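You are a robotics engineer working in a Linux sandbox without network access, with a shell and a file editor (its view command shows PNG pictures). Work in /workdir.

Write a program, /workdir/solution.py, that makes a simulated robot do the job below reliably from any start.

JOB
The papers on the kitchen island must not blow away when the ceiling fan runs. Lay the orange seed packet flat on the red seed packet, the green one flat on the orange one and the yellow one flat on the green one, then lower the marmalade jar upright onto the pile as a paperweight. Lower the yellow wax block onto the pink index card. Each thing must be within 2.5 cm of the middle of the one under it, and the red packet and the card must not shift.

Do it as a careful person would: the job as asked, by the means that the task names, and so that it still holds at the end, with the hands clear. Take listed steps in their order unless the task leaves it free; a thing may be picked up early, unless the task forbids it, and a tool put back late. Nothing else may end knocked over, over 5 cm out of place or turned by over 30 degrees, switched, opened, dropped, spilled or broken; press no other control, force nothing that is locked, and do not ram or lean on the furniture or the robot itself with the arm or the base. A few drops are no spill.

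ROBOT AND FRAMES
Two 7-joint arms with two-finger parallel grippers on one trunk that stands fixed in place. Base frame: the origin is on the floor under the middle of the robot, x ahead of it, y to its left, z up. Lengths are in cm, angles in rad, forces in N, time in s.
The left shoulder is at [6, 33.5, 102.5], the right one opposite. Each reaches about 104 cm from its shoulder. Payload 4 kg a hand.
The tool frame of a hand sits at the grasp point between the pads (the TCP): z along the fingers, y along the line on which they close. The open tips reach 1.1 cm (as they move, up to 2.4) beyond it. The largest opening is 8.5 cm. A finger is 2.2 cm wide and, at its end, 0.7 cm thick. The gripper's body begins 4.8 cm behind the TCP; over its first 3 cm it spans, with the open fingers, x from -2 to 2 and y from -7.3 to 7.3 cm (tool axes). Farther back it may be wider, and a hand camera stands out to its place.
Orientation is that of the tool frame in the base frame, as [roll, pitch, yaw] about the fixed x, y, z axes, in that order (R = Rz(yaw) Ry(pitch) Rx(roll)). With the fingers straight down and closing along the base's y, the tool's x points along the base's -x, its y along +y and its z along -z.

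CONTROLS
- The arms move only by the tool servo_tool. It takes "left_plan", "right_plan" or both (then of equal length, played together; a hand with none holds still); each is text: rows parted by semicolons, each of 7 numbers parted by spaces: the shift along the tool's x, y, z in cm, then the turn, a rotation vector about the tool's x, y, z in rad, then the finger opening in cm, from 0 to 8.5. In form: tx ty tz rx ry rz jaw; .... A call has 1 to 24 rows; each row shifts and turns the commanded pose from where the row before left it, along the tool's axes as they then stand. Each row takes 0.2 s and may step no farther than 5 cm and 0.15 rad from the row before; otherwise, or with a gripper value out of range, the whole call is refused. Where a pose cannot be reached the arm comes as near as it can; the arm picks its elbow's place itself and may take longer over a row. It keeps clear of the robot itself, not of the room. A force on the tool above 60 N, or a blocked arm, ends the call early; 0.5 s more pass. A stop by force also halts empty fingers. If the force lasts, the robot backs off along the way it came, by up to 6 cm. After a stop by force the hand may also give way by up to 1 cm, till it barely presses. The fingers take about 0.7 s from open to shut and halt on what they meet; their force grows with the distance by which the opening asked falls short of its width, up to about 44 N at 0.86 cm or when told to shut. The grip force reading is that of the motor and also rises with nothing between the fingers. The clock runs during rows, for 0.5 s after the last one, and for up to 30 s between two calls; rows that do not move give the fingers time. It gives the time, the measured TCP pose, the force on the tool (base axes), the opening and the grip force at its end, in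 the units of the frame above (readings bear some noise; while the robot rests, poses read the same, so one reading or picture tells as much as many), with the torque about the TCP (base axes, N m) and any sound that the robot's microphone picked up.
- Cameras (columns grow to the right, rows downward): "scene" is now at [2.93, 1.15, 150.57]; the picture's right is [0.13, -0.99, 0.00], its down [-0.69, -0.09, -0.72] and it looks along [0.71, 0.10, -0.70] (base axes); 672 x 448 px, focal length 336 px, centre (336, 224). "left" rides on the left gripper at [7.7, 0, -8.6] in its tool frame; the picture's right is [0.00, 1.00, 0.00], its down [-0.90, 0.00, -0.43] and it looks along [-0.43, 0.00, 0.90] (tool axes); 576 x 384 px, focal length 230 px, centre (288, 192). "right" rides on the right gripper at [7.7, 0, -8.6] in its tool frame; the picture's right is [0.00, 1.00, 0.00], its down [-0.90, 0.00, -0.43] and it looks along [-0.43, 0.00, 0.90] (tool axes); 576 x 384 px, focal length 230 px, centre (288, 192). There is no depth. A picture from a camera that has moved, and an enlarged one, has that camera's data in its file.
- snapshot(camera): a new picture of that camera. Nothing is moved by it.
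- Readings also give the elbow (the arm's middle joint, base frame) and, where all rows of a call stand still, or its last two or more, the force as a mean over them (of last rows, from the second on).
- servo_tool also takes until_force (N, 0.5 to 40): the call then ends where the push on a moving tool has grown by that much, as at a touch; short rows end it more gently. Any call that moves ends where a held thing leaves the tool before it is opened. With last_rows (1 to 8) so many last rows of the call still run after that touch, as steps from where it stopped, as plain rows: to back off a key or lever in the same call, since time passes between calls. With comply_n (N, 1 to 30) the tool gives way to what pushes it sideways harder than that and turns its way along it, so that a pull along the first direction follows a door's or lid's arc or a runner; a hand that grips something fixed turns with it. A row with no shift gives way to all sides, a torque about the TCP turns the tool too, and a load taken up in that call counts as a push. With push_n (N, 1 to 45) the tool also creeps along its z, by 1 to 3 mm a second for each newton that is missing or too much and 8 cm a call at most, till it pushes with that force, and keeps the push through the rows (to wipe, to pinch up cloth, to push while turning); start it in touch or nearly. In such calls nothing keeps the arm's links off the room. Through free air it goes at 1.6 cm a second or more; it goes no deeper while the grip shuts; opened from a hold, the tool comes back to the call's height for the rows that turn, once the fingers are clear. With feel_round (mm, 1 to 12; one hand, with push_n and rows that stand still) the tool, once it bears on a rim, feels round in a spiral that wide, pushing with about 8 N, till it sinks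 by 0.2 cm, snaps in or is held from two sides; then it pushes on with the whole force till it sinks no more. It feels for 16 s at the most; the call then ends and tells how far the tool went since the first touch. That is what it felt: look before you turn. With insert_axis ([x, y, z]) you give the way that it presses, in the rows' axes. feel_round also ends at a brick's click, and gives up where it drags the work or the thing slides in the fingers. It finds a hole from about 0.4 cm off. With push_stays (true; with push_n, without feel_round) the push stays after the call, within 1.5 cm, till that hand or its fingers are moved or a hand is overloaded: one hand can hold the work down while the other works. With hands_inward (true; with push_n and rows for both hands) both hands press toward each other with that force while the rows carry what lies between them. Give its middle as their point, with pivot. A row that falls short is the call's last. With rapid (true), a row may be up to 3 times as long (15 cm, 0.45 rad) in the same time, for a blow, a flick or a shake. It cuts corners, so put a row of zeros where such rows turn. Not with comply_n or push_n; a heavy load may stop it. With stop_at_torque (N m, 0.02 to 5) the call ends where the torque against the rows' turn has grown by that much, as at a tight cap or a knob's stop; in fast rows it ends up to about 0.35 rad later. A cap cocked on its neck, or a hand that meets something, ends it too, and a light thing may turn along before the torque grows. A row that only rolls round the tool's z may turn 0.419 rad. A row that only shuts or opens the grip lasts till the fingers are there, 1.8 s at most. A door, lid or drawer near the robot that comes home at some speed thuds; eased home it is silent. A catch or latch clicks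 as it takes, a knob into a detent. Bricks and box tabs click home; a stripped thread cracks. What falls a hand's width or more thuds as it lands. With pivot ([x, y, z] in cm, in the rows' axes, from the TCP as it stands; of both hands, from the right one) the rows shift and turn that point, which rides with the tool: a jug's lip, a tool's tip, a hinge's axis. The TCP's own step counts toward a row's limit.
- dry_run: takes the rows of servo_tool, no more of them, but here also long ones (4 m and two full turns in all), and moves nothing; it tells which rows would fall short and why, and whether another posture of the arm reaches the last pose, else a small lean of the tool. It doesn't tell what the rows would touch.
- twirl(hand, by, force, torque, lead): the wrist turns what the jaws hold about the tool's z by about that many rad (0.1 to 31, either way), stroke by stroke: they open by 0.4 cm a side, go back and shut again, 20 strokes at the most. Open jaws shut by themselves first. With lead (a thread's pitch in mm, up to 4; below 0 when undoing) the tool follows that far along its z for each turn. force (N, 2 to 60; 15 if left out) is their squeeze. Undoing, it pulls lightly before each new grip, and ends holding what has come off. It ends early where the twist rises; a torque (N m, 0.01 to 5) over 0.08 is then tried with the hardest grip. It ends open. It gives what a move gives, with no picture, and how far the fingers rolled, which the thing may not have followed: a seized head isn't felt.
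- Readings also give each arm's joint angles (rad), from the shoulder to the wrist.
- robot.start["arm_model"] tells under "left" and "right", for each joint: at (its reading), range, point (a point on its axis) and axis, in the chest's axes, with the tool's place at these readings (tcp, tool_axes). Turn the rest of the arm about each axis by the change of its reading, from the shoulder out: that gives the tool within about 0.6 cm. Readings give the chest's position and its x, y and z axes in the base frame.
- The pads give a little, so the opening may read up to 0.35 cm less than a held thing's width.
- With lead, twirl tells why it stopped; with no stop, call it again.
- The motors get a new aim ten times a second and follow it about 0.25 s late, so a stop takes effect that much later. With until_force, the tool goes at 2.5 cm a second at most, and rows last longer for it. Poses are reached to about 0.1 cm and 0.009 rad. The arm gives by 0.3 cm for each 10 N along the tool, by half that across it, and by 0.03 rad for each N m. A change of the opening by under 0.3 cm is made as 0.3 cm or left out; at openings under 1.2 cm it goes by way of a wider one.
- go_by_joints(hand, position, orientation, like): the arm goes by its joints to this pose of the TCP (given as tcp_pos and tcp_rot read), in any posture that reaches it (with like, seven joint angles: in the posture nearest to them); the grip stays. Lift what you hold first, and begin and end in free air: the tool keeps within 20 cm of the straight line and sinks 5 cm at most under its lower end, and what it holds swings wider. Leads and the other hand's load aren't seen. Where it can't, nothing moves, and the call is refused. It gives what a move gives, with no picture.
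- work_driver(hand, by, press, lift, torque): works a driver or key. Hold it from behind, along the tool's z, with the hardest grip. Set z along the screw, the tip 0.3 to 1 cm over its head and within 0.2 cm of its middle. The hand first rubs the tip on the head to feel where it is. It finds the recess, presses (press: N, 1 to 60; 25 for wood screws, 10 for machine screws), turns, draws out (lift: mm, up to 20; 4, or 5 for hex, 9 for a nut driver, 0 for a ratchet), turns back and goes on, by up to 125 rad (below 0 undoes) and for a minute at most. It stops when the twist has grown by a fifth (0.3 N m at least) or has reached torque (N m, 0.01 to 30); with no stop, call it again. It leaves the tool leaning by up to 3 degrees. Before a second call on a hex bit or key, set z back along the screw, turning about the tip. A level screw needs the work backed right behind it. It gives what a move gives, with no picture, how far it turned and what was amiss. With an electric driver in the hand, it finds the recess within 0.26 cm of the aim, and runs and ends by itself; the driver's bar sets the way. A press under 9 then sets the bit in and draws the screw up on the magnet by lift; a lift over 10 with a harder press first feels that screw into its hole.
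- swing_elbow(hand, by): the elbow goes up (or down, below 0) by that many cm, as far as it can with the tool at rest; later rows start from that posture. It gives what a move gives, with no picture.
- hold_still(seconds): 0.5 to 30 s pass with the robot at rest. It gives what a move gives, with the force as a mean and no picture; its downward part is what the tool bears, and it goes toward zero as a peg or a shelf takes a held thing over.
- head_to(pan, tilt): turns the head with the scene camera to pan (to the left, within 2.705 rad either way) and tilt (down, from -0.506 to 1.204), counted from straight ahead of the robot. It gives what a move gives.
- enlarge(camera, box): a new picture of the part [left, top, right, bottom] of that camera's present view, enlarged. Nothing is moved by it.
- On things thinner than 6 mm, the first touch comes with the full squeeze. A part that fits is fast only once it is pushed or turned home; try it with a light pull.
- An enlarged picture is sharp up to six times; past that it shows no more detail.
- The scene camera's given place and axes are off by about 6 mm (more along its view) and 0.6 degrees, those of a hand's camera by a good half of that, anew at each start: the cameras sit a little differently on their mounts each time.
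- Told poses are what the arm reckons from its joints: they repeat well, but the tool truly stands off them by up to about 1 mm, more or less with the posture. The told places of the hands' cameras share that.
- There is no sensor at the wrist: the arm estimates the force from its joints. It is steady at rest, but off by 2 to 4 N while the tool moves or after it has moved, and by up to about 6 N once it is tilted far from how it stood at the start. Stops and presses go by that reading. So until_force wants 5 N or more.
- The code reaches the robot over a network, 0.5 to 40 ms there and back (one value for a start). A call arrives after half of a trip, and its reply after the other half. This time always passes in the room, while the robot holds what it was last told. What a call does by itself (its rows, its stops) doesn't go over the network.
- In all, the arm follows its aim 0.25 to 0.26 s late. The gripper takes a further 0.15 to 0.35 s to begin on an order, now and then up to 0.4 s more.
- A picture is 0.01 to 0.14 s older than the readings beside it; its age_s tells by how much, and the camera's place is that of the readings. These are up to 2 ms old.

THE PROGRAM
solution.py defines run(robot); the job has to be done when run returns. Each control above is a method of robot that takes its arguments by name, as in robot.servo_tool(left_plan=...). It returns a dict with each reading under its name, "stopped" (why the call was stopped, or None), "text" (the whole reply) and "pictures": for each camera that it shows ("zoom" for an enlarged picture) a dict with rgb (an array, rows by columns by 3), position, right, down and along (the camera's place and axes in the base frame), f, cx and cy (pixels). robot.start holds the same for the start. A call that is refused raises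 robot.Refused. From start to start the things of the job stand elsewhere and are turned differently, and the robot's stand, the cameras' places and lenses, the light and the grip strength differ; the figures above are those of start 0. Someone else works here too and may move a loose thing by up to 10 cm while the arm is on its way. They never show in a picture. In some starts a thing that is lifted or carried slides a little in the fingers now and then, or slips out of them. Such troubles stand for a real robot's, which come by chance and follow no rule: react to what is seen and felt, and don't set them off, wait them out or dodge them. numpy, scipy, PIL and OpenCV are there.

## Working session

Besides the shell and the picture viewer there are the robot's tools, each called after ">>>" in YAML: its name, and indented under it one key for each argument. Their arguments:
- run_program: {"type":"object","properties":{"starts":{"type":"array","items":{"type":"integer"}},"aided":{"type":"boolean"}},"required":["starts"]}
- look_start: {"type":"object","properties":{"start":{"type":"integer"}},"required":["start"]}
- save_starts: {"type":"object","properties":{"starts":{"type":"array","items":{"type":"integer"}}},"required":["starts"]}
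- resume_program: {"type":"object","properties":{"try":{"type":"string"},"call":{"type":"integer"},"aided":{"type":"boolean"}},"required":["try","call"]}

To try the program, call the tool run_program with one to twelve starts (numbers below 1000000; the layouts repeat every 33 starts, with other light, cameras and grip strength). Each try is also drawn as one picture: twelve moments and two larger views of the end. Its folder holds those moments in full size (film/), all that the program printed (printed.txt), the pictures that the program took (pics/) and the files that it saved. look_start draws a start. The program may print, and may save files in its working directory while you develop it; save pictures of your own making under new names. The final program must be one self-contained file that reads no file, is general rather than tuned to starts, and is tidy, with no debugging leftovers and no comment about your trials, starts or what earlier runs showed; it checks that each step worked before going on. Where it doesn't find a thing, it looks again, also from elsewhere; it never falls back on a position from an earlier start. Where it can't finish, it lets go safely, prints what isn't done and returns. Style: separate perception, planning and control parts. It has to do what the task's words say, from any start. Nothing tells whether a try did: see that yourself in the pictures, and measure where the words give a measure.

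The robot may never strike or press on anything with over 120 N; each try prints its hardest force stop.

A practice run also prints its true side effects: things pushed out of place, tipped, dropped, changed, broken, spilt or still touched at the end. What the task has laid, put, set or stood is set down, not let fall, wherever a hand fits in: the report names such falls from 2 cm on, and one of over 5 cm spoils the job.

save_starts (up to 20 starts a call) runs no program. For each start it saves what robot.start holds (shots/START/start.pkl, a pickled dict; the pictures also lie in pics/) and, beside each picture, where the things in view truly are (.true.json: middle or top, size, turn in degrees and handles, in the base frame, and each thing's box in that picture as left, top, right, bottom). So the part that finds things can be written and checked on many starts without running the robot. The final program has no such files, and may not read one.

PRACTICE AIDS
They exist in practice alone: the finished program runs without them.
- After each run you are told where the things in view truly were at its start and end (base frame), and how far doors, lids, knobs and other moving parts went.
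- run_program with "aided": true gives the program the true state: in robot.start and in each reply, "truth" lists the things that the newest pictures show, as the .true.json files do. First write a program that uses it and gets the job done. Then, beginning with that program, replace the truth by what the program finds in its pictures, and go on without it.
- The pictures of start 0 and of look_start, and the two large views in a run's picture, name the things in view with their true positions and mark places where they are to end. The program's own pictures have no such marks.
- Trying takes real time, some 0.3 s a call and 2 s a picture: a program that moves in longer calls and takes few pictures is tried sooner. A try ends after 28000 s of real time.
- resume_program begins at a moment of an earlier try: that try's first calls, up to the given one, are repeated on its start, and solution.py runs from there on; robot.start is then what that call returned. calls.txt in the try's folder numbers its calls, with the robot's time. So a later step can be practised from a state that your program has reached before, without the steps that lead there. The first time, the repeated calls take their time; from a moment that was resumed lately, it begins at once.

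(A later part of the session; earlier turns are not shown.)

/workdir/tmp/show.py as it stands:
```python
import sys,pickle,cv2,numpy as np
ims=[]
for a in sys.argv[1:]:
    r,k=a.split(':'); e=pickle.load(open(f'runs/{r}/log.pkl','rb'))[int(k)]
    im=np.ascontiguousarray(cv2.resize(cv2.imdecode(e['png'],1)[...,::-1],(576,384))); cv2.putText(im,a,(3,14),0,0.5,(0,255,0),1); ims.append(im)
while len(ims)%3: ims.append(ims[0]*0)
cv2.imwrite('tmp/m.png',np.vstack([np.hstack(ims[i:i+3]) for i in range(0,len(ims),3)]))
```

```bash
cd /workdir; grep -v "glide\|jump" runs/009_start94/trace.txt | cut -c1-210
```

```text
  17.4 survey #3 mar(5.4) MOVED 99.0 [85.96 31.54] z0.0 wax(3.0) MOVED 99.0 [ 59.9  -12.83] z0.0 ind(2.6) MOVED 99.0 [54.66  4.06] z0.0 red(3.3) MOVED 99.0 [68.17 12.82] z0.0 ora(4.1) MOVED 99.0 [71.96 40.81] z
  22.9 look #4 l mar(5.4) wax*(0.3) ind*(0.3) red*(0.2) ora*(0.5) gre(10.7) yel(4.3)
  24.9 look #5 l mar*(0.1) wax(0.3) ind(0.3) red*(0.2) ora*(0.3) gre*(0.3) yel(4.3)
  33.1 look #6 r mar(0.1) wax*(0.4) ind*(0.3) red*(0.2) ora*(0.3) gre(0.3) yel*(0.4)
  35.1 look #7 r mar(0.1) wax(0.4) ind*(0.3) red*(0.2) ora(0.3) gre(0.3) yel*(0.2)
  42.5 look #8 l mar(0.1) wax(0.4) ind*(0.3) red*(0.2) ora*(0.2) gre(0.3) yel(0.2)
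  49.5 feel_down True low -1.70 l (63.62 28.08 1.32 h-5 t15) err [0. 0. 0.] F [-0.1, -0.2, 2.5] w 8.52 g 0
  50.4 feel_top 88.02
  50.4 in_place False orange packet 28.19 [71.66 41.64]
  53.9 look #9 l mar(0.1) wax(0.4) ind*(0.3) red*(0.3) ora*(0.2) gre*(0.3) yel(0.2)
  56.9 look #10 l mar(0.1) wax(0.4) ind(0.3) red(0.3) ora*(0.1) gre(0.3) yel(0.2)
  56.9 can_follow True 
  56.9 line_up orange packet (70.71 41.78 1.17 h-0 t0) cost 1.0 level 0.0
  63.9 feel_down True low 0.57 l (70.70 41.83 1.09 h-0 t0) err [0. 0. 0.] F [-1.1, -1.6, 1.8] w 8.52 g 1
  65.8 set_jaws 6.8 l (70.70 41.83 1.09 h-0 t0) err [0.07 0.05 0.43] F [-2.1, -0.2, 6.7] w 7.48 g 22
  66.8 look #11 l mar(0.1) wax(0.4) ind(0.3) red(0.3) ora*(0.1) gre(0.3) yel(0.2)
  66.8 check_load orange packet off [ 0.92 -0.01] turn -0 drop 1.50
  69.8 PRINT Setback: the orange packet slipped out of the fingers
  71.7 set_jaws 8.5 l (67.61 15.73 4.09 h6 t0) err [ 0.04 -0.04  0.01] F [0.1, 0.5, 2.0] w 8.52 g 0
  74.0 look #12 l mar(0.1) wax*(0.4) ind*(0.3) red*(0.2) MOVED 9.4 [70.52  4.59] z0.0 gre(0.3) yel(0.2) ora*(0.2) MOVED 6.9 [69.26 22.71] z0.0
  74.0 in_place False orange packet 18.17 [69.26 22.71]
  75.5 look #13 l mar(0.1) wax*(0.4) ind*(0.4) red*(0.2) gre*(0.3) yel(0.2) ora*(0.2)
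  78.4 look #14 l mar(0.1) wax(0.4) ind(0.4) red*(0.2) gre(0.3) yel(0.2) ora*(0.1)
  78.4 can_follow True 
  78.4 line_up orange packet (69.38 22.87 1.42 h4 t15) cost 1.1 level 0.0
  85.5 feel_down True low 0.82 l (69.33 22.81 1.37 h4 t15) err [0. 0. 0.] F [0.3, -1.1, 2.3] w 8.52 g 0
  87.5 set_jaws 6.8 l (69.33 22.81 1.37 h4 t15) err [ 0.01 -0.01  0.39] F [-1.9, -1.2, 8.1] w 7.48 g 23
  88.4 look #15 l mar(0.1) wax(0.4) ind(0.4) red*(0.2) gre(0.3) yel(0.2) ora*(0.1)
  88.4 check_load orange packet off [0.18 0.01] turn 0 drop 1.74
  91.1 look #16 l mar(0.1) wax(0.4) ind(0.4) red(0.2) gre(0.3) yel(0.2) ora*(0.1)
  91.1 check_load orange packet off [ 0.17 -0.04] turn 0 drop 1.74
  97.0 feel_down True low 1.36 l (70.39 4.65 2.15 h7 t15) err [0. 0. 0.] F [0.3, -1.0, 2.6] w 7.48 g 22
  99.6 set_jaws 8.5 l (70.39 4.65 2.27 h7 t15) err [-0.03  0.02 -0.02] F [0.1, -1.5, 2.1] w 8.48 g 0
 102.1 look #17 l mar(0.1) wax*(0.2) ind*(0.3) red(0.2) gre(0.3) yel(0.2) ora*(0.2)
 102.1 in_place True orange packet 0.25 [70.29  4.74]
 102.1 in_place False green packet 41.66 [89.48 41.71]
 102.1 DETOUR ('marmalade jar', Goal(xy=array([84.65, 25.11]), z=np.float64(88.0210769327837), yaw=None))
 106.1 look #18 l mar*(0.1) wax(0.2) ind(0.3) red(0.2) gre*(0.2) yel(0.2) ora*(0.4)
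 108.6 look #19 l mar*(0.1) wax(0.2) ind(0.3) red(0.2) gre*(0.2) yel(0.2) ora(0.4)
 108.6 can_follow True 
 108.6 line_up marmalade jar (85.83 32.57 6.52 h-0 t35) cost 1.4 level 6.5
 113.5 feel_down False low 6.52 l (85.83 32.57 6.52 h-0 t35) err [-0.01  0.02 -0.04] F [-0.4, -1.7, 1.0] w 8.48 g 0
 115.6 set_jaws 5.0 l (85.83 32.57 6.52 h-0 t35) err [-0.02  0.02 -0.02] F [-0.7, -1.7, 1.6] w 6.76 g 38
 117.0 look #20 l mar*(0.1) wax(0.2) ind(0.3) red(0.2) gre*(0.2) yel(0.2) ora(0.4)
 117.0 check_load marmalade jar off [ 0.02 -0.  ] turn 0 drop 6.48
 119.7 look #21 l mar*(0.1) wax(0.2) ind(0.3) red(0.2) gre*(0.2) yel(0.2) ora(0.4)
 119.7 check_load marmalade jar off [ 0.02 -0.  ] turn 0 drop 6.48
 126.3 feel_down True low 4.50 l (84.69 25.09 6.51 h0 t35) err [0. 0. 0.] F [-1.0, -1.9, -0.2] w 6.76 g 38
 128.3 set_jaws 8.5 l (84.69 25.09 6.51 h0 t35) err [0. 0. 0.] F [-1.1, -2.2, 0.7] w 8.48 g 0
 130.9 look #22 l wax(0.2) ind(0.3) red(0.2) gre*(0.2) yel(0.2) ora*(0.3) mar*(0.1)
 130.9 in_place False green packet 41.42 [89.41 41.48]
 133.5 look #23 l wax(0.2) ind(0.3) red(0.2) gre*(0.2) yel(0.2) ora(0.3) mar*(0.2)
 135.7 look #24 l wax(0.2) ind(0.3) red(0.2) gre*(0.1) yel(0.2) ora(0.3) mar(0.2)
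 135.7 can_follow True 
 135.7 line_up green packet (89.47 41.71 1.61 h-0 t35) cost 2.2 level 0.0
 142.8 feel_down False low 1.01 l (89.56 41.66 1.01 h-0 t35) err [ 0.01 -0.01  0.54] F [-0.8, -2.5, 6.2] w 8.52 g 1
 144.9 set_jaws 6.8 l (89.56 41.66 1.01 h-0 t35) err [0.03 0.   0.89] F [-2.9, -1.2, 8.0] w 7.48 g 23
 146.6 look #25 l wax(0.2) ind(0.3) red(0.2) gre*(0.1) yel(0.2) ora(0.3) mar(0.2)
 146.6 check_load green packet off [-0.09  0.01] turn 0 drop 1.88
 153.1 look #26 l wax(0.2) ind(0.3) red(0.2) gre*(0.1) yel(0.2) ora(0.3) mar(0.2)
 153.1 check_load green packet off [-0.14 -0.01] turn 0 drop 1.88
 159.1 feel_down True low 1.90 l (70.35 4.82 2.66 h7 t35) err [0. 0. 0.] F [-0.6, -2.3, 2.9] w 7.48 g 23
 161.8 set_jaws 8.5 l (70.35 4.82 2.78 h7 t35) err [-0.09  0.   -0.05] F [-1.3, -2.9, 0.9] w 8.48 g 0
 164.2 look #27 l wax*(0.2) ind*(0.3) red(0.2) yel(0.2) ora(0.3) mar*(0.2) gre*(0.2)
 164.2 in_place True green packet 0.27 [70.19  5.05]
 164.2 in_place False yellow packet 29.66 [ 82.58 -21.89]
 173.1 look #28 r wax(0.2) ind*(0.3) red(0.2) yel*(0.2) ora(0.3) mar(0.2) gre*(0.3)
 175.3 look #29 r wax(0.2) ind(0.3) red(0.2) yel*(0.1) ora(0.3) mar(0.2) gre(0.3)
 175.3 can_follow True 
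 175.3 line_up yellow packet (82.61 -21.81 1.54 h-0 t25) cost 1.6 level 0.0
 182.8 feel_down True low 0.94 r (82.59 -21.82 1.46 h-0 t25) err [0. 0. 0.] F [-0.9, 1.2, 0.9] w 8.52 g 1
 184.9 set_jaws 6.8 r (82.59 -21.82 1.46 h-0 t25) err [ 0.05 -0.02  0.38] F [-3.1, 1.0, 3.5] w 7.48 g 23
 185.8 look #30 r wax(0.2) ind(0.3) red(0.2) yel*(0.1) ora(0.3) mar(0.2) gre(0.3)
 185.8 check_load yellow packet off [0.02 0.02] turn -0 drop 1.82
 189.2 PRINT Setback: the yellow packet slipped out of the fingers
 191.2 set_jaws 8.5 r (71.80 1.64 5.17 h6 t25) err [0.01 0.   0.04] F [0.1, 0.5, -0.5] w 8.52 g 0
 193.2 look #31 r wax*(0.2) ind*(0.3) red(0.2) ora(0.3) mar(0.2) gre*(0.2) yel*(0.2) MOVED 6.4 [74.21 -4.23] z0.0
 193.2 in_place False yellow packet 9.88 [74.21 -4.23]
 194.5 look #32 r wax*(0.2) ind*(0.4) red(0.2) ora(0.3) mar(0.2) gre*(0.2) yel*(0.2)
 197.4 look #33 r wax(0.2) ind(0.4) red(0.2) ora(0.3) mar(0.2) gre(0.2) yel*(0.2)
 197.4 can_follow True 
 197.4 line_up yellow packet (78.60 -4.08 1.58 h3 t30) cost 2.8 level 0.0
 204.8 feel_down True low 0.98 r (78.63 -4.10 1.53 h3 t30) err [0. 0. 0.] F [-1.6, -1.1, 1.4] w 8.52 g 0
 206.9 set_jaws 6.8 r (78.63 -4.10 1.53 h3 t30) err [0.01 0.04 0.34] F [-2.7, -1.3, 3.6] w 7.48 g 22
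 208.4 PRINT Setback: the yellow packet slipped out of the fingers
 210.2 set_jaws 8.5 r (78.62 -4.08 3.62 h3 t30) err [ 0.01 -0.02  0.02] F [-2.6, -0.4, -0.7] w 8.52 g 0
 213.3 look #34 r wax*(0.2) ind*(0.4) red(0.2) ora(0.3) mar(0.2) gre*(0.2) yel*(0.2)
 213.3 in_place False yellow packet 10.22 [74.73 -4.48]
 213.3 look #35 r wax*(0.2) ind*(0.4) red(0.2) ora(0.3) mar(0.2) gre*(0.2) yel*(0.2)
 215.8 look #36 r wax(0.2) ind(0.4) red(0.2) ora(0.3) mar(0.2) gre(0.2) yel*(0.2)
 215.8 can_follow True 
 215.8 line_up yellow packet (78.80 -4.05 1.58 h3 t30) cost 2.8 level 0.0
 222.7 feel_down False low 0.98 r (78.84 -4.05 0.98 h3 t30) err [0.03 0.05 0.5 ] F [-4.1, -0.2, 6.0] w 8.56 g 2
 224.8 set_jaws 6.8 r (78.84 -4.05 0.98 h3 t30) err [0.02 0.3  0.9 ] F [-5.4, 0.0, 8.4] w 7.52 g 22
 225.7 look #37 r wax(0.2) ind(0.4) red(0.2) ora(0.3) mar(0.2) gre(0.2) yel*(0.3)
 225.7 check_load yellow packet off [-4.05 -0.09] turn 1 drop 1.86
 227.8 look #38 r wax(0.2) ind(0.4) red(0.2) ora(0.3) mar(0.2) gre(0.2) yel*(0.3)
 227.8 check_load yellow packet off [-4.01 -0.06] turn 1 drop 1.86
 234.2 feel_down True low 2.28 r (74.25 5.20 3.03 h5 t30) err [0. 0. 0.] F [-1.4, -1.0, 0.9] w 7.52 g 22
 236.8 set_jaws 8.5 r (74.25 5.20 3.15 h5 t30) err [-0.04 -0.07 -0.09] F [-2.0, -0.9, 0.5] w 8.52 g 0
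 241.7 look #39 r wax*(0.3) ind*(0.3) red(0.2) ora(0.3) mar(0.2) gre(0.2) yel*(0.2)
 241.7 in_place True yellow packet 0.13 [70.06  4.7 ]
 241.7 in_place False marmalade jar 24.85 [84.63 24.83]
 250.1 look #40 l wax(0.3) ind(0.3) red(0.2) ora(0.3) mar*(0.1) gre(0.2) yel*(0.3)
 251.8 look #41 l wax(0.3) ind(0.3) red(0.2) ora(0.3) mar*(0.1) gre(0.2) yel(0.3)
 251.8 can_follow True 
 251.8 line_up marmalade jar (84.72 25.09 6.52 h0 t30) cost 1.9 level 6.5
 256.7 feel_down False low 6.52 l (84.72 25.09 6.52 h0 t30) err [0.02 0.02 0.04] F [-0.9, -2.0, 1.5] w 8.48 g 0
 258.8 set_jaws 5.0 l (84.72 25.09 6.52 h0 t30) err [0.01 0.01 0.07] F [-0.8, -2.0, 1.9] w 6.76 g 38
 260.2 look #42 l wax(0.3) ind(0.3) red(0.2) ora(0.3) mar*(0.1) gre(0.2) yel(0.3)
 260.2 check_load marmalade jar off [-0.01 -0.  ] turn 0 drop 6.57
 266.7 feel_down True low 6.59 l (71.69 13.75 10.74 h-0 t30) err [0. 0. 0.] F [0.3, -1.6, 0.9] w 5.96 g 34
 268.0 look #43 l wax(0.3) ind(0.3) red(0.2) ora(0.3) mar*(0.1) gre(0.2) yel*(0.3)
 268.0 check_load marmalade jar off [-0.01 -0.  ] turn 0 drop 10.72
 278.1 look #44 l wax(0.3) ind(0.3) red(0.2) ora(0.3) mar(0.5) gre(0.2) yel(0.3)
 278.1 check_load marmalade jar off [-0.01 -0.  ] turn 0 drop 10.72
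 283.9 feel_down True low 10.34 l (70.13 4.77 12.32 h-0 t30) err [0. 0. 0.] F [0.1, -2.9, 0.9] w 5.84 g 30
 285.9 set_jaws 8.5 l (70.13 4.77 12.32 h-0 t30) err [ 0.02 -0.01 -0.1 ] F [-0.2, -2.9, 1.5] w 8.48 g 0
 290.0 look #45 l wax*(0.3) ind*(0.3) red(0.2) ora(0.3) gre(0.2) yel*(0.3) mar*(0.3)
 290.0 in_place True marmalade jar 0.62 [70.82  4.75]
 290.0 in_place False wax block 17.66 [ 60.26 -12.11]
 299.2 look #46 r wax*(0.2) ind*(0.2) red(0.2) ora(0.3) gre(0.2) yel*(0.3) mar(0.3)
 301.8 look #47 r wax*(0.1) ind(0.2) red(0.2) ora(0.3) gre(0.2) yel(0.3) mar(0.3)
 301.8 can_follow True 
 301.8 line_up wax block (60.41 -12.15 2.53 h69 t0) cost 0.9 level 0.6
 305.3 feel_down False low 2.53 r (60.41 -12.15 2.53 h69 t0) err [0.01 0.   0.02] F [-1.6, 0.3, 2.3] w 8.52 g 0
 307.4 set_jaws 4.4 r (60.41 -12.15 2.53 h69 t0) err [0.   0.   0.04] F [-1.2, 0.1, 1.9] w 5.60 g 38
 308.7 look #48 r wax*(0.1) ind(0.2) red(0.2) ora(0.3) gre(0.2) yel(0.3) mar(0.3)
 308.7 check_load wax block off [0.   0.01] turn 0 drop 2.55
 322.4 look #49 r wax(0.5) ind*(0.3) red(0.2) ora(0.3) gre(0.2) yel(0.3) mar(0.3)
 322.4 check_load wax block off [0.   0.01] turn 0 drop 2.55
 329.1 feel_down True low 0.77 r (54.87 4.71 3.35 h115 t0) err [0. 0. 0.] F [-1.6, 1.6, -0.1] w 5.60 g 38
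 331.3 set_jaws 8.5 r (54.87 4.71 3.35 h115 t0) err [0. 0. 0.] F [-1.7, 1.3, -0.3] w 8.52 g 0
 334.9 look #50 r ind*(0.3) red(0.2) ora(0.3) gre(0.2) yel*(0.3) mar(0.3) wax*(0.2)
 334.9 in_place True wax block 0.08 [54.91  4.59]
 337.5 look #51 r ind(0.3) red(0.2) ora(0.3) gre(0.2) yel*(0.4) mar*(0.3) wax*(0.2)
 337.5 in_place True marmalade jar 0.61 [71.01  4.51]
 342.6 in_place True orange packet 0.35 [70.19  4.79]
 342.6 in_place True green packet 0.06 [70.19  4.72]
 342.6 in_place True yellow packet 0.25 [70.4   4.59]
 342.6 in_place True marmalade jar 0.61 [71.01  4.51]
 342.6 in_place True wax block 0.08 [54.91  4.59]
 342.6 cpu 12 pics 52
```

```bash
cd /workdir; grep -H "MOVED\|LOST\|DETOUR\|SLID\|PRINT\|cpu\|line_up" runs/009_*/trace.txt | grep -v "survey\|start94" | sed 's/runs.009_//; s/.trace.txt//' | cut -c1-200
```

```text
start69:  34.1 look #6 r mar*(0.4) wax(LOST) ind(0.3) red(0.3) ora*(0.3) gre(0.5) yel(LOST)
start69:  36.2 look #7 r mar(0.4) wax(LOST) ind(0.3) red(0.3) ora(0.3) gre(0.5) yel(LOST)
start69:  38.2 look #8 r mar*(0.2) wax*(0.5) MOVED 16.8 [ 66.8  -24.98] z0.0 ind*(0.3) red*(0.3) ora*(0.3) gre(0.5) yel(LOST)
start69:  41.1 look #9 r mar(0.2) wax*(0.6) MOVED 16.7 [ 82.95 -20.87] z0.0 ind*(0.3) red(0.3) ora(0.3) gre(0.5) yel(LOST)
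start69:  42.4 look #10 r mar(0.2) wax*(0.5) ind*(0.2) red(0.3) ora*(0.3) gre(0.5) yel(LOST)
start69:  44.1 look #11 r mar(0.2) wax*(0.4) ind*(0.2) red(0.3) ora(0.3) gre(0.5) yel(LOST)
start69:  53.2 look #14 r mar(0.2) wax(LOST) ind(LOST) red(0.3) ora(0.3) gre(0.5) yel(LOST)
start69:  60.6 look #15 l mar(0.2) wax(LOST) ind(LOST) red(0.3) ora*(0.2) gre*(0.5) yel(LOST)
start69:  62.3 look #16 l mar*(0.2) wax(LOST) ind(LOST) red*(0.2) ora*(0.4) gre*(0.2) yel(LOST)
start69:  64.4 look #17 l mar(0.2) wax(LOST) ind*(0.2) red*(0.2) ora*(0.2) gre(0.2) yel(LOST)
start69:  82.2 line_up orange packet (60.88 19.74 1.51 h0 t20) cost 2.2 level 0.0
start69: 110.3 line_up green packet (74.76 40.25 1.51 h-0 t20) cost 1.5 level 0.0
start69: 141.1 line_up yellow packet (68.49 -24.77 1.67 h-0 t45) cost 4.9 level 0.0
start69: 176.2 line_up marmalade jar (75.14 6.15 6.55 h-30 t25) cost 1.6 level 6.5
start69: 221.8 line_up wax block (83.17 -20.74 2.84 h64 t35) cost 5.7 level 0.6
start69: 270.6 cpu 12 pics 46
start70:  51.0 line_up orange packet (57.50 25.12 1.14 h0 t0) cost 1.1 level 0.0
start70:  81.1 line_up green packet (84.49 29.70 1.51 h-0 t25) cost 2.1 level 0.0
start70: 111.6 line_up yellow packet (61.14 -1.89 1.39 h-0 t15) cost 1.7 level 0.0
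start70: 125.7 PRINT Setback: the yellow packet slipped out of the fingers
start70: 129.3 look #22 l mar(0.4) wax(0.3) ind*(0.3) red(0.3) ora(0.2) gre*(0.4) yel*(0.2) MOVED 1.2 [53.44  3.78] z1.2
start70: 129.3 DETOUR None
start70: 148.0 slide SLID yellow packet
start70: 155.8 line_up yellow packet (55.79 -2.56 1.55 h-69 t30) cost 3.6 level 0.0
start70: 184.5 line_up marmalade jar (74.62 -2.09 6.49 h-15 t30) cost 1.7 level 6.5
start70: 228.1 line_up wax block (83.14 -29.00 2.78 h-53 t35) cost 5.5 level 0.6
start70: 237.7 PRINT Setback: the wax block slipped out of the fingers
start70: 241.3 look #40 r ind(0.2) red(0.3) ora(0.2) gre(0.3) yel(0.4) mar(0.3) wax*(0.2) MOVED 2.8 [ 76.47 -28.69] z-0.0
start70: 244.9 line_up wax block (76.50 -28.69 2.72 h-40 t15) cost 1.7 level 0.6
start70: 255.0 PRINT Setback: the wax block slipped out of the fingers
start70: 258.3 look #44 r ind*(0.3) red(0.3) ora(0.2) gre(0.3) yel(0.4) mar(0.3) wax*(0.2) MOVED 2.8 [ 67.3  -28.23] z-0.0
start70: 261.5 line_up wax block (67.31 -28.22 2.50 h-19 t0) cost 0.9 level 0.6
start70: 298.9 cpu 15 pics 51
start72:  40.0 line_up orange packet (45.27 21.81 1.17 h-0 t0) cost 0.9 level 0.0
start72:  66.6 line_up green packet (64.82 36.52 1.17 h-0 t0) cost 0.7 level 0.0
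start72:  96.0 line_up yellow packet (84.14 -0.85 1.61 h-0 t35) cost 7.1 level 0.0
start72: 129.6 line_up marmalade jar (71.64 9.05 6.52 h-30 t15) cost 1.2 level 6.5
start72: 177.2 line_up wax block (68.93 -2.08 2.75 h53 t15) cost 1.3 level 0.6
start72: 214.1 cpu 8 pics 34
start75:  60.8 line_up orange packet (62.17 49.94 1.18 h1 t0) cost 0.7 level 0.0
start75:  89.6 line_up green packet (82.30 35.64 1.43 h0 t15) cost 5.5 level 0.0
start75: 120.5 line_up yellow packet (77.99 5.93 1.55 h1 t25) cost 2.0 level 0.0
start75: 151.0 line_up marmalade jar (75.01 24.82 6.53 h0 t15) cost 1.3 level 6.5
start75: 197.0 line_up wax block (72.40 -13.25 2.70 h-16 t10) cost 1.6 level 0.6
start75: 242.6 cpu 8 pics 35
start77:  63.4 line_up orange packet (69.97 30.49 1.49 h0 t20) cost 2.6 level 0.0
start77:  93.8 line_up green packet (89.41 40.48 1.62 h0 t35) cost 2.2 level 0.0
start77: 129.1 line_up yellow packet (91.63 -28.38 1.64 h-0 t40) cost 3.2 level 0.0
start77: 164.4 line_up marmalade jar (90.03 25.86 6.53 h-0 t40) cost 2.5 level 6.5
start77: 212.4 line_up wax block (64.51 -23.51 2.70 h-6 t50) cost 5.2 level 0.6
start77: 262.9 cpu 9 pics 36
start86:  56.5 line_up orange packet (81.04 34.98 1.49 h-0 t20) cost 2.4 level 0.0
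start86:  85.2 line_up green packet (67.83 18.20 1.43 h-0 t15) cost 1.3 level 0.0
start86: 120.2 line_up yellow packet (78.15 -25.83 1.43 h-0 t15) cost 3.0 level 0.0
start86: 154.9 line_up marmalade jar (85.46 22.19 6.53 h-0 t35) cost 2.0 level 6.5
start86: 199.2 look #30 r wax(LOST) ind*(0.2) red(0.4) ora(0.4) gre(0.3) yel(0.4) mar(0.3)
start86: 201.5 look #31 r wax*(0.2) MOVED 9.6 [ 81.74 -27.94] z0.0 ind*(0.2) red(0.4) ora(0.4) gre(0.3) yel*(0.4) mar(0.3)
start86: 206.0 line_up wax block (81.66 -27.92 2.83 h63 t30) cost 2.8 level 0.6
start86: 241.1 cpu 8 pics 38
start91:  58.7 line_up orange packet (48.14 29.87 1.15 h-0 t0) cost 5.3 level 0.0
start91:  91.8 line_up green packet (54.89 12.00 1.15 h-0 t0) cost 2.1 level 0.0
start91: 122.8 line_up yellow packet (34.49 -3.79 1.15 h-0 t0) cost 2.0 level 0.0
start91: 152.4 line_up marmalade jar (41.84 19.25 6.50 h-105 t0) cost 0.6 level 6.5
start91: 192.1 line_up wax block (49.44 -31.37 2.80 h-57 t25) cost 1.6 level 0.6
start91: 243.4 cpu 9 pics 38
```

```bash
cd /workdir; sed -n '1,45p' runs/009_start69/trace.txt | cut -c1-250 | grep -v glide; python3 tmp/show.py 009_start69:{3,4,6,8,9,11,13,14,17}
```

```text
   7.8 jump l (24.00 66.00 24.00 h57 t0) err [ 0.    0.02 -0.05] F [-0.3, -0.2, 1.1] w 8.53 g 0
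  15.6 jump r (24.00 -66.00 24.00 h-57 t0) err [-0.01 -0.02  0.01] F [-1.0, 0.8, -0.7] w 8.53 g 0
  17.9 survey #3 mar(3.8) MOVED 99.0 [75.45  5.27] z0.0 wax(4.4) MOVED 99.0 [ 83.91 -21.99] z0.0 ind(2.7) MOVED 99.0 [ 55.17 -14.44] z0.0 red(4.4) MOVED 99.0 [79.75 23.87] z0.0 ora(3.0) MOVED 99.0 [61.31 18.91] z0.0 gre(4.8) MOVED 99.0 [75.15 39.3 ] 
  23.9 jump l (59.38 6.86 18.00 h-27 t24) err [-0.    0.02 -0.01] F [-1.0, 1.6, 0.6] w 8.53 g 0
  23.9 look #4 l mar*(0.2) wax(4.4) ind*(0.3) red*(0.3) ora*(0.3) gre*(1.0) yel*(0.5)
  24.9 look #5 l mar*(0.1) wax*(0.8) ind*(0.3) red*(0.3) ora*(0.3) gre*(0.5) yel*(0.4)
  29.4 jump l (24.00 66.00 24.00 h57 t0) err [-0.05  0.03  0.01] F [0.0, 1.0, 0.7] w 8.53 g 0
  34.1 jump r (59.35 -1.60 18.00 h31 t25) err [ 0.02  0.01 -0.01] F [-1.0, 1.3, -2.3] w 8.53 g 0
  34.1 look #6 r mar*(0.4) wax(LOST) ind(0.3) red(0.3) ora*(0.3) gre(0.5) yel(LOST)
  36.2 jump r (74.13 -22.10 18.00 h9 t25) err [ 0.04 -0.03 -0.03] F [0.7, 1.4, -0.4] w 8.53 g 0
  36.2 look #7 r mar(0.4) wax(LOST) ind(0.3) red(0.3) ora(0.3) gre(0.5) yel(LOST)
  38.2 look #8 r mar*(0.2) wax*(0.5) MOVED 16.8 [ 66.8  -24.98] z0.0 ind*(0.3) red*(0.3) ora*(0.3) gre(0.5) yel(LOST)
  41.1 jump r (61.13 -25.38 18.00 h8 t20) err [ 0.01  0.01 -0.03] F [0.9, 0.4, -0.2] w 8.53 g 0
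  41.1 look #9 r mar(0.2) wax*(0.6) MOVED 16.7 [ 82.95 -20.87] z0.0 ind*(0.3) red(0.3) ora(0.3) gre(0.5) yel(LOST)
  42.4 look #10 r mar(0.2) wax*(0.5) ind*(0.2) red(0.3) ora*(0.3) gre(0.5) yel(LOST)
  44.1 jump r (62.55 -35.85 18.00 h-2 t21) err [ 0.02 -0.05  0.07] F [0.7, -0.3, 0.7] w 8.53 g 0
  44.1 look #11 r mar(0.2) wax*(0.4) ind*(0.2) red(0.3) ora(0.3) gre(0.5) yel(LOST)
  47.5 jump r (24.00 -66.00 24.00 h-57 t0) err [0.   0.08 0.04] F [0.5, -0.5, 0.7] w 8.53 g 0
  47.5 survey #13 mar(0.2) wax(0.4) ind(0.2) red(0.3) ora(0.3) gre(0.5) yel(3.6)
  53.2 jump r (61.58 -26.73 18.00 h7 t20) err [ 0.04 -0.04 -0.02] F [-0.8, -0.6, -0.5] w 8.53 g 0
  53.2 look #14 r mar(0.2) wax(LOST) ind(LOST) red(0.3) ora(0.3) gre(0.5) yel(LOST)
  57.2 jump r (24.00 -66.00 24.00 h-57 t0) err [-0.03 -0.06  0.02] F [-0.9, -1.4, -0.7] w 8.53 g 0
  60.6 jump l (52.82 31.03 18.00 h-3 t12) err [-0.02 -0.01 -0.01] F [-1.1, 1.7, 1.3] w 8.53 g 0
  60.6 look #15 l mar(0.2) wax(LOST) ind(LOST) red(0.3) ora*(0.2) gre*(0.5) yel(LOST)
  62.3 jump l (69.89 31.11 18.00 h-2 t25) err [ 0.02  0.01 -0.06] F [-1.3, 1.0, -1.2] w 8.53 g 0
  62.3 look #16 l mar*(0.2) wax(LOST) ind(LOST) red*(0.2) ora*(0.4) gre*(0.2) yel(LOST)
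  64.4 jump l (51.86 6.43 18.00 h-31 t18) err [-0.06 -0.02  0.  ] F [-0.3, 0.1, 0.9] w 8.53 g 0
  64.4 look #17 l mar(0.2) wax(LOST) ind*(0.2) red*(0.2) ora*(0.2) gre(0.2) yel(LOST)
  66.5 jump l (70.58 6.49 18.00 h-23 t25) err [0.04 0.04 0.  ] F [-2.8, 1.4, 0.7] w 8.53 g 0
  66.5 look #18 l mar*(0.1) wax*(0.5) ind*(0.2) red*(0.3) ora*(0.2) gre*(0.2) yel*(0.4)
  68.5 jump l (55.03 8.62 18.00 h-27 t19) err [ 0.01 -0.01  0.04] F [-0.6, 0.0, 0.4] w 8.53 g 0
  68.5 look #19 l mar*(0.1) wax(0.5) ind*(0.3) red*(0.3) ora*(0.2) gre*(0.2) yel(0.4)
  75.6 feel_down True low -1.70 l (61.41 5.39 1.35 h-27 t15) err [0. 0. 0.] F [-1.5, 0.5, 2.7] w 8.53 g 0
  76.5 feel_top 88.05
  76.5 in_place False orange packet 19.01 [60.73 19.71]
  80.0 jump l (55.01 21.16 18.05 h-14 t15) err [ 0.02  0.01 -0.02] F [-2.4, 1.3, 0.2] w 8.53 g 0
  80.0 look #20 l mar(0.1) wax(0.5) ind*(0.3) red*(0.3) ora*(0.2) gre*(0.3) yel(0.4)
  82.2 look #21 l mar(0.1) wax(0.5) ind(0.3) red(0.3) ora*(0.1) gre(0.3) yel(0.4)
```

View /workdir/tmp/m.png

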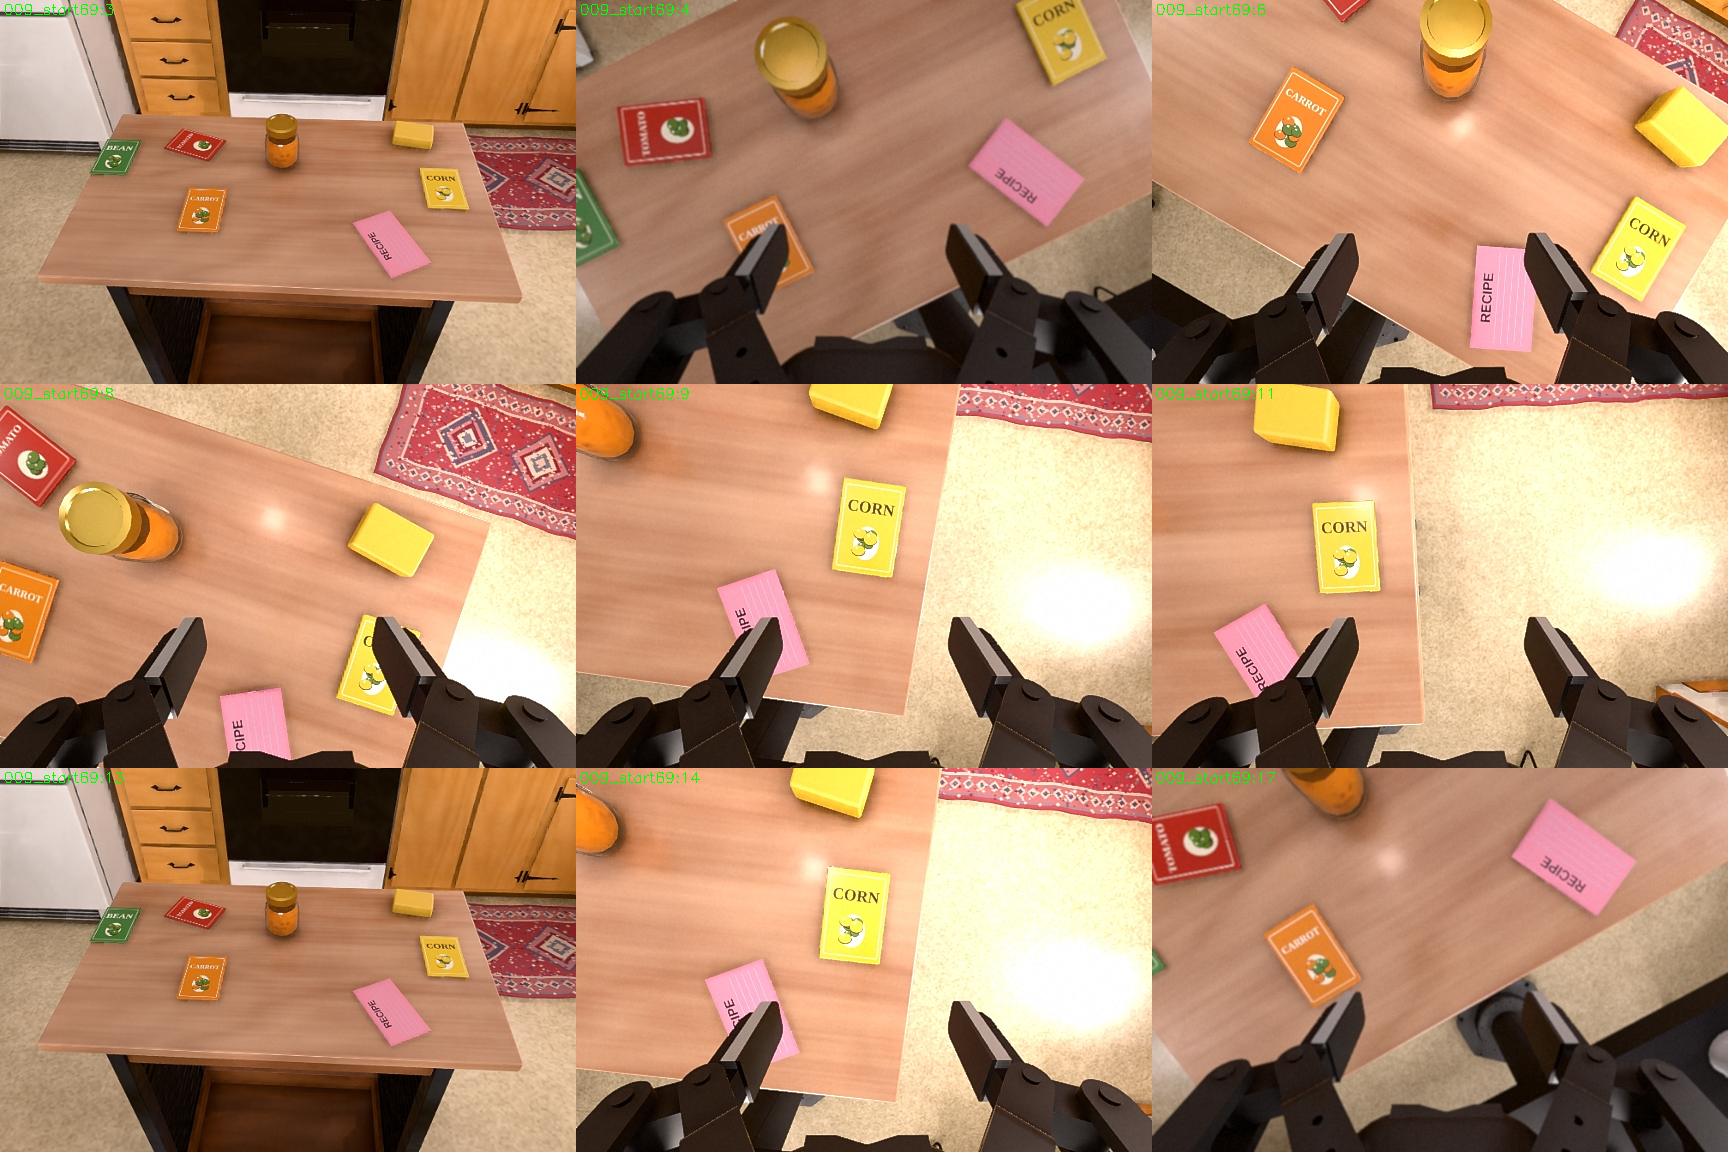

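>>> save_starts:
  starts: [1000,1001,1002,1003,1004,1005,1006,1007,1008,1009,1010,1011,1012,1013,1014,1015,1016,1017,1018,1019]

```text
shots/1000: start.pkl, pics/000_scene.true.json, pics/000_right.true.json, pics/000_left.true.json
shots/1001: start.pkl, pics/000_scene.true.json, pics/000_right.true.json, pics/000_left.true.json
shots/1002: start.pkl, pics/000_scene.true.json, pics/000_right.true.json, pics/000_left.true.json
shots/1003: start.pkl, pics/000_scene.true.json, pics/000_right.true.json, pics/000_left.true.json
shots/1004: start.pkl, pics/000_scene.true.json, pics/000_right.true.json, pics/000_left.true.json
shots/1005: start.pkl, pics/000_scene.true.json, pics/000_right.true.json, pics/000_left.true.json
shots/1006: start.pkl, pics/000_scene.true.json, pics/000_right.true.json, pics/000_left.true.json
shots/1007: start.pkl, pics/000_scene.true.json, pics/000_right.true.json, pics/000_left.true.json
shots/1008: start.pkl, pics/000_scene.true.json, pics/000_right.true.json, pics/000_left.true.json
shots/1009: start.pkl, pics/000_scene.true.json, pics/000_right.true.json, pics/000_left.true.json
shots/1010: start.pkl, pics/000_scene.true.json, pics/000_right.true.json, pics/000_left.true.json
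shots/1011: start.pkl, pics/000_scene.true.json, pics/000_right.true.json, pics/000_left.true.json
shots/1012: start.pkl, pics/000_scene.true.json, pics/000_right.true.json, pics/000_left.true.json
shots/1013: start.pkl, pics/000_scene.true.json, pics/000_right.true.json, pics/000_left.true.json
shots/1014: start.pkl, pics/000_scene.true.json, pics/000_right.true.json, pics/000_left.true.json
shots/1015: start.pkl, pics/000_scene.true.json, pics/000_right.true.json, pics/000_left.true.json
shots/1016: start.pkl, pics/000_scene.true.json, pics/000_right.true.json, pics/000_left.true.json
shots/1017: start.pkl, pics/000_scene.true.json, pics/000_right.true.json, pics/000_left.true.json
shots/1018: start.pkl, pics/000_scene.true.json, pics/000_right.true.json, pics/000_left.true.json
shots/1019: start.pkl, pics/000_scene.true.json, pics/000_right.true.json, pics/000_left.true.json
```

>>> save_starts:
  starts: [1020,1021,1022,1023,1024,1025,1026,1027,1028,1029,1030,1031,1032,1033,1034,1035,1036,1037,1038,1039]

```text
shots/1020: start.pkl, pics/000_scene.true.json, pics/000_right.true.json, pics/000_left.true.json
shots/1021: start.pkl, pics/000_scene.true.json, pics/000_right.true.json, pics/000_left.true.json
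shots/1022: start.pkl, pics/000_scene.true.json, pics/000_right.true.json, pics/000_left.true.json
shots/1023: start.pkl, pics/000_scene.true.json, pics/000_right.true.json, pics/000_left.true.json
shots/1024: start.pkl, pics/000_scene.true.json, pics/000_right.true.json, pics/000_left.true.json
shots/1025: start.pkl, pics/000_scene.true.json, pics/000_right.true.json, pics/000_left.true.json
shots/1026: start.pkl, pics/000_scene.true.json, pics/000_right.true.json, pics/000_left.true.json
shots/1027: start.pkl, pics/000_scene.true.json, pics/000_right.true.json, pics/000_left.true.json
shots/1028: start.pkl, pics/000_scene.true.json, pics/000_right.true.json, pics/000_left.true.json
shots/1029: start.pkl, pics/000_scene.true.json, pics/000_right.true.json, pics/000_left.true.json
shots/1030: start.pkl, pics/000_scene.true.json, pics/000_right.true.json, pics/000_left.true.json
shots/1031: start.pkl, pics/000_scene.true.json, pics/000_right.true.json, pics/000_left.true.json
shots/1032: start.pkl, pics/000_scene.true.json, pics/000_right.true.json, pics/000_left.true.json
shots/1033: start.pkl, pics/000_scene.true.json, pics/000_right.true.json, pics/000_left.true.json
shots/1034: start.pkl, pics/000_scene.true.json, pics/000_right.true.json, pics/000_left.true.json
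shots/1035: start.pkl, pics/000_scene.true.json, pics/000_right.true.json, pics/000_left.true.json
shots/1036: start.pkl, pics/000_scene.true.json, pics/000_right.true.json, pics/000_left.true.json
shots/1037: start.pkl, pics/000_scene.true.json, pics/000_right.true.json, pics/000_left.true.json
shots/1038: start.pkl, pics/000_scene.true.json, pics/000_right.true.json, pics/000_left.true.json
shots/1039: start.pkl, pics/000_scene.true.json, pics/000_right.true.json, pics/000_left.true.json
```

>>> save_starts:
  starts: [1040,1041,1042,1043,1044,1045,1046,1047,1048,1049,1050,1051,1052,1053,1054,1055,1056,1057,1058,1059]

```text
shots/1040: start.pkl, pics/000_scene.true.json, pics/000_right.true.json, pics/000_left.true.json
shots/1041: start.pkl, pics/000_scene.true.json, pics/000_right.true.json, pics/000_left.true.json
shots/1042: start.pkl, pics/000_scene.true.json, pics/000_right.true.json, pics/000_left.true.json
shots/1043: start.pkl, pics/000_scene.true.json, pics/000_right.true.json, pics/000_left.true.json
shots/1044: start.pkl, pics/000_scene.true.json, pics/000_right.true.json, pics/000_left.true.json
shots/1045: start.pkl, pics/000_scene.true.json, pics/000_right.true.json, pics/000_left.true.json
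shots/1046: start.pkl, pics/000_scene.true.json, pics/000_right.true.json, pics/000_left.true.json
shots/1047: start.pkl, pics/000_scene.true.json, pics/000_right.true.json, pics/000_left.true.json
shots/1048: start.pkl, pics/000_scene.true.json, pics/000_right.true.json, pics/000_left.true.json
shots/1049: start.pkl, pics/000_scene.true.json, pics/000_right.true.json, pics/000_left.true.json
shots/1050: start.pkl, pics/000_scene.true.json, pics/000_right.true.json, pics/000_left.true.json
shots/1051: start.pkl, pics/000_scene.true.json, pics/000_right.true.json, pics/000_left.true.json
shots/1052: start.pkl, pics/000_scene.true.json, pics/000_right.true.json, pics/000_left.true.json
shots/1053: start.pkl, pics/000_scene.true.json, pics/000_right.true.json, pics/000_left.true.json
shots/1054: start.pkl, pics/000_scene.true.json, pics/000_right.true.json, pics/000_left.true.json
shots/1055: start.pkl, pics/000_scene.true.json, pics/000_right.true.json, pics/000_left.true.json
shots/1056: start.pkl, pics/000_scene.true.json, pics/000_right.true.json, pics/000_left.true.json
shots/1057: start.pkl, pics/000_scene.true.json, pics/000_right.true.json, pics/000_left.true.json
shots/1058: start.pkl, pics/000_scene.true.json, pics/000_right.true.json, pics/000_left.true.json
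shots/1059: start.pkl, pics/000_scene.true.json, pics/000_right.true.json, pics/000_left.true.json
```

>>> save_starts:
  starts: [1060,1061,1062,1063,1064,1065,1066,1067,1068,1069,1070,1071,1072,1073,1074,1075,1076,1077,1078,1079]

```text
shots/1060: start.pkl, pics/000_scene.true.json, pics/000_right.true.json, pics/000_left.true.json
shots/1061: start.pkl, pics/000_scene.true.json, pics/000_right.true.json, pics/000_left.true.json
shots/1062: start.pkl, pics/000_scene.true.json, pics/000_right.true.json, pics/000_left.true.json
shots/1063: start.pkl, pics/000_scene.true.json, pics/000_right.true.json, pics/000_left.true.json
shots/1064: start.pkl, pics/000_scene.true.json, pics/000_right.true.json, pics/000_left.true.json
shots/1065: start.pkl, pics/000_scene.true.json, pics/000_right.true.json, pics/000_left.true.json
shots/1066: start.pkl, pics/000_scene.true.json, pics/000_right.true.json, pics/000_left.true.json
shots/1067: start.pkl, pics/000_scene.true.json, pics/000_right.true.json, pics/000_left.true.json
shots/1068: start.pkl, pics/000_scene.true.json, pics/000_right.true.json, pics/000_left.true.json
shots/1069: start.pkl, pics/000_scene.true.json, pics/000_right.true.json, pics/000_left.true.json
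shots/1070: start.pkl, pics/000_scene.true.json, pics/000_right.true.json, pics/000_left.true.json
shots/1071: start.pkl, pics/000_scene.true.json, pics/000_right.true.json, pics/000_left.true.json
shots/1072: start.pkl, pics/000_scene.true.json, pics/000_right.true.json, pics/000_left.true.json
shots/1073: start.pkl, pics/000_scene.true.json, pics/000_right.true.json, pics/000_left.true.json
shots/1074: start.pkl, pics/000_scene.true.json, pics/000_right.true.json, pics/000_left.true.json
shots/1075: start.pkl, pics/000_scene.true.json, pics/000_right.true.json, pics/000_left.true.json
shots/1076: start.pkl, pics/000_scene.true.json, pics/000_right.true.json, pics/000_left.true.json
shots/1077: start.pkl, pics/000_scene.true.json, pics/000_right.true.json, pics/000_left.true.json
shots/1078: start.pkl, pics/000_scene.true.json, pics/000_right.true.json, pics/000_left.true.json
shots/1079: start.pkl, pics/000_scene.true.json, pics/000_right.true.json, pics/000_left.true.json
```

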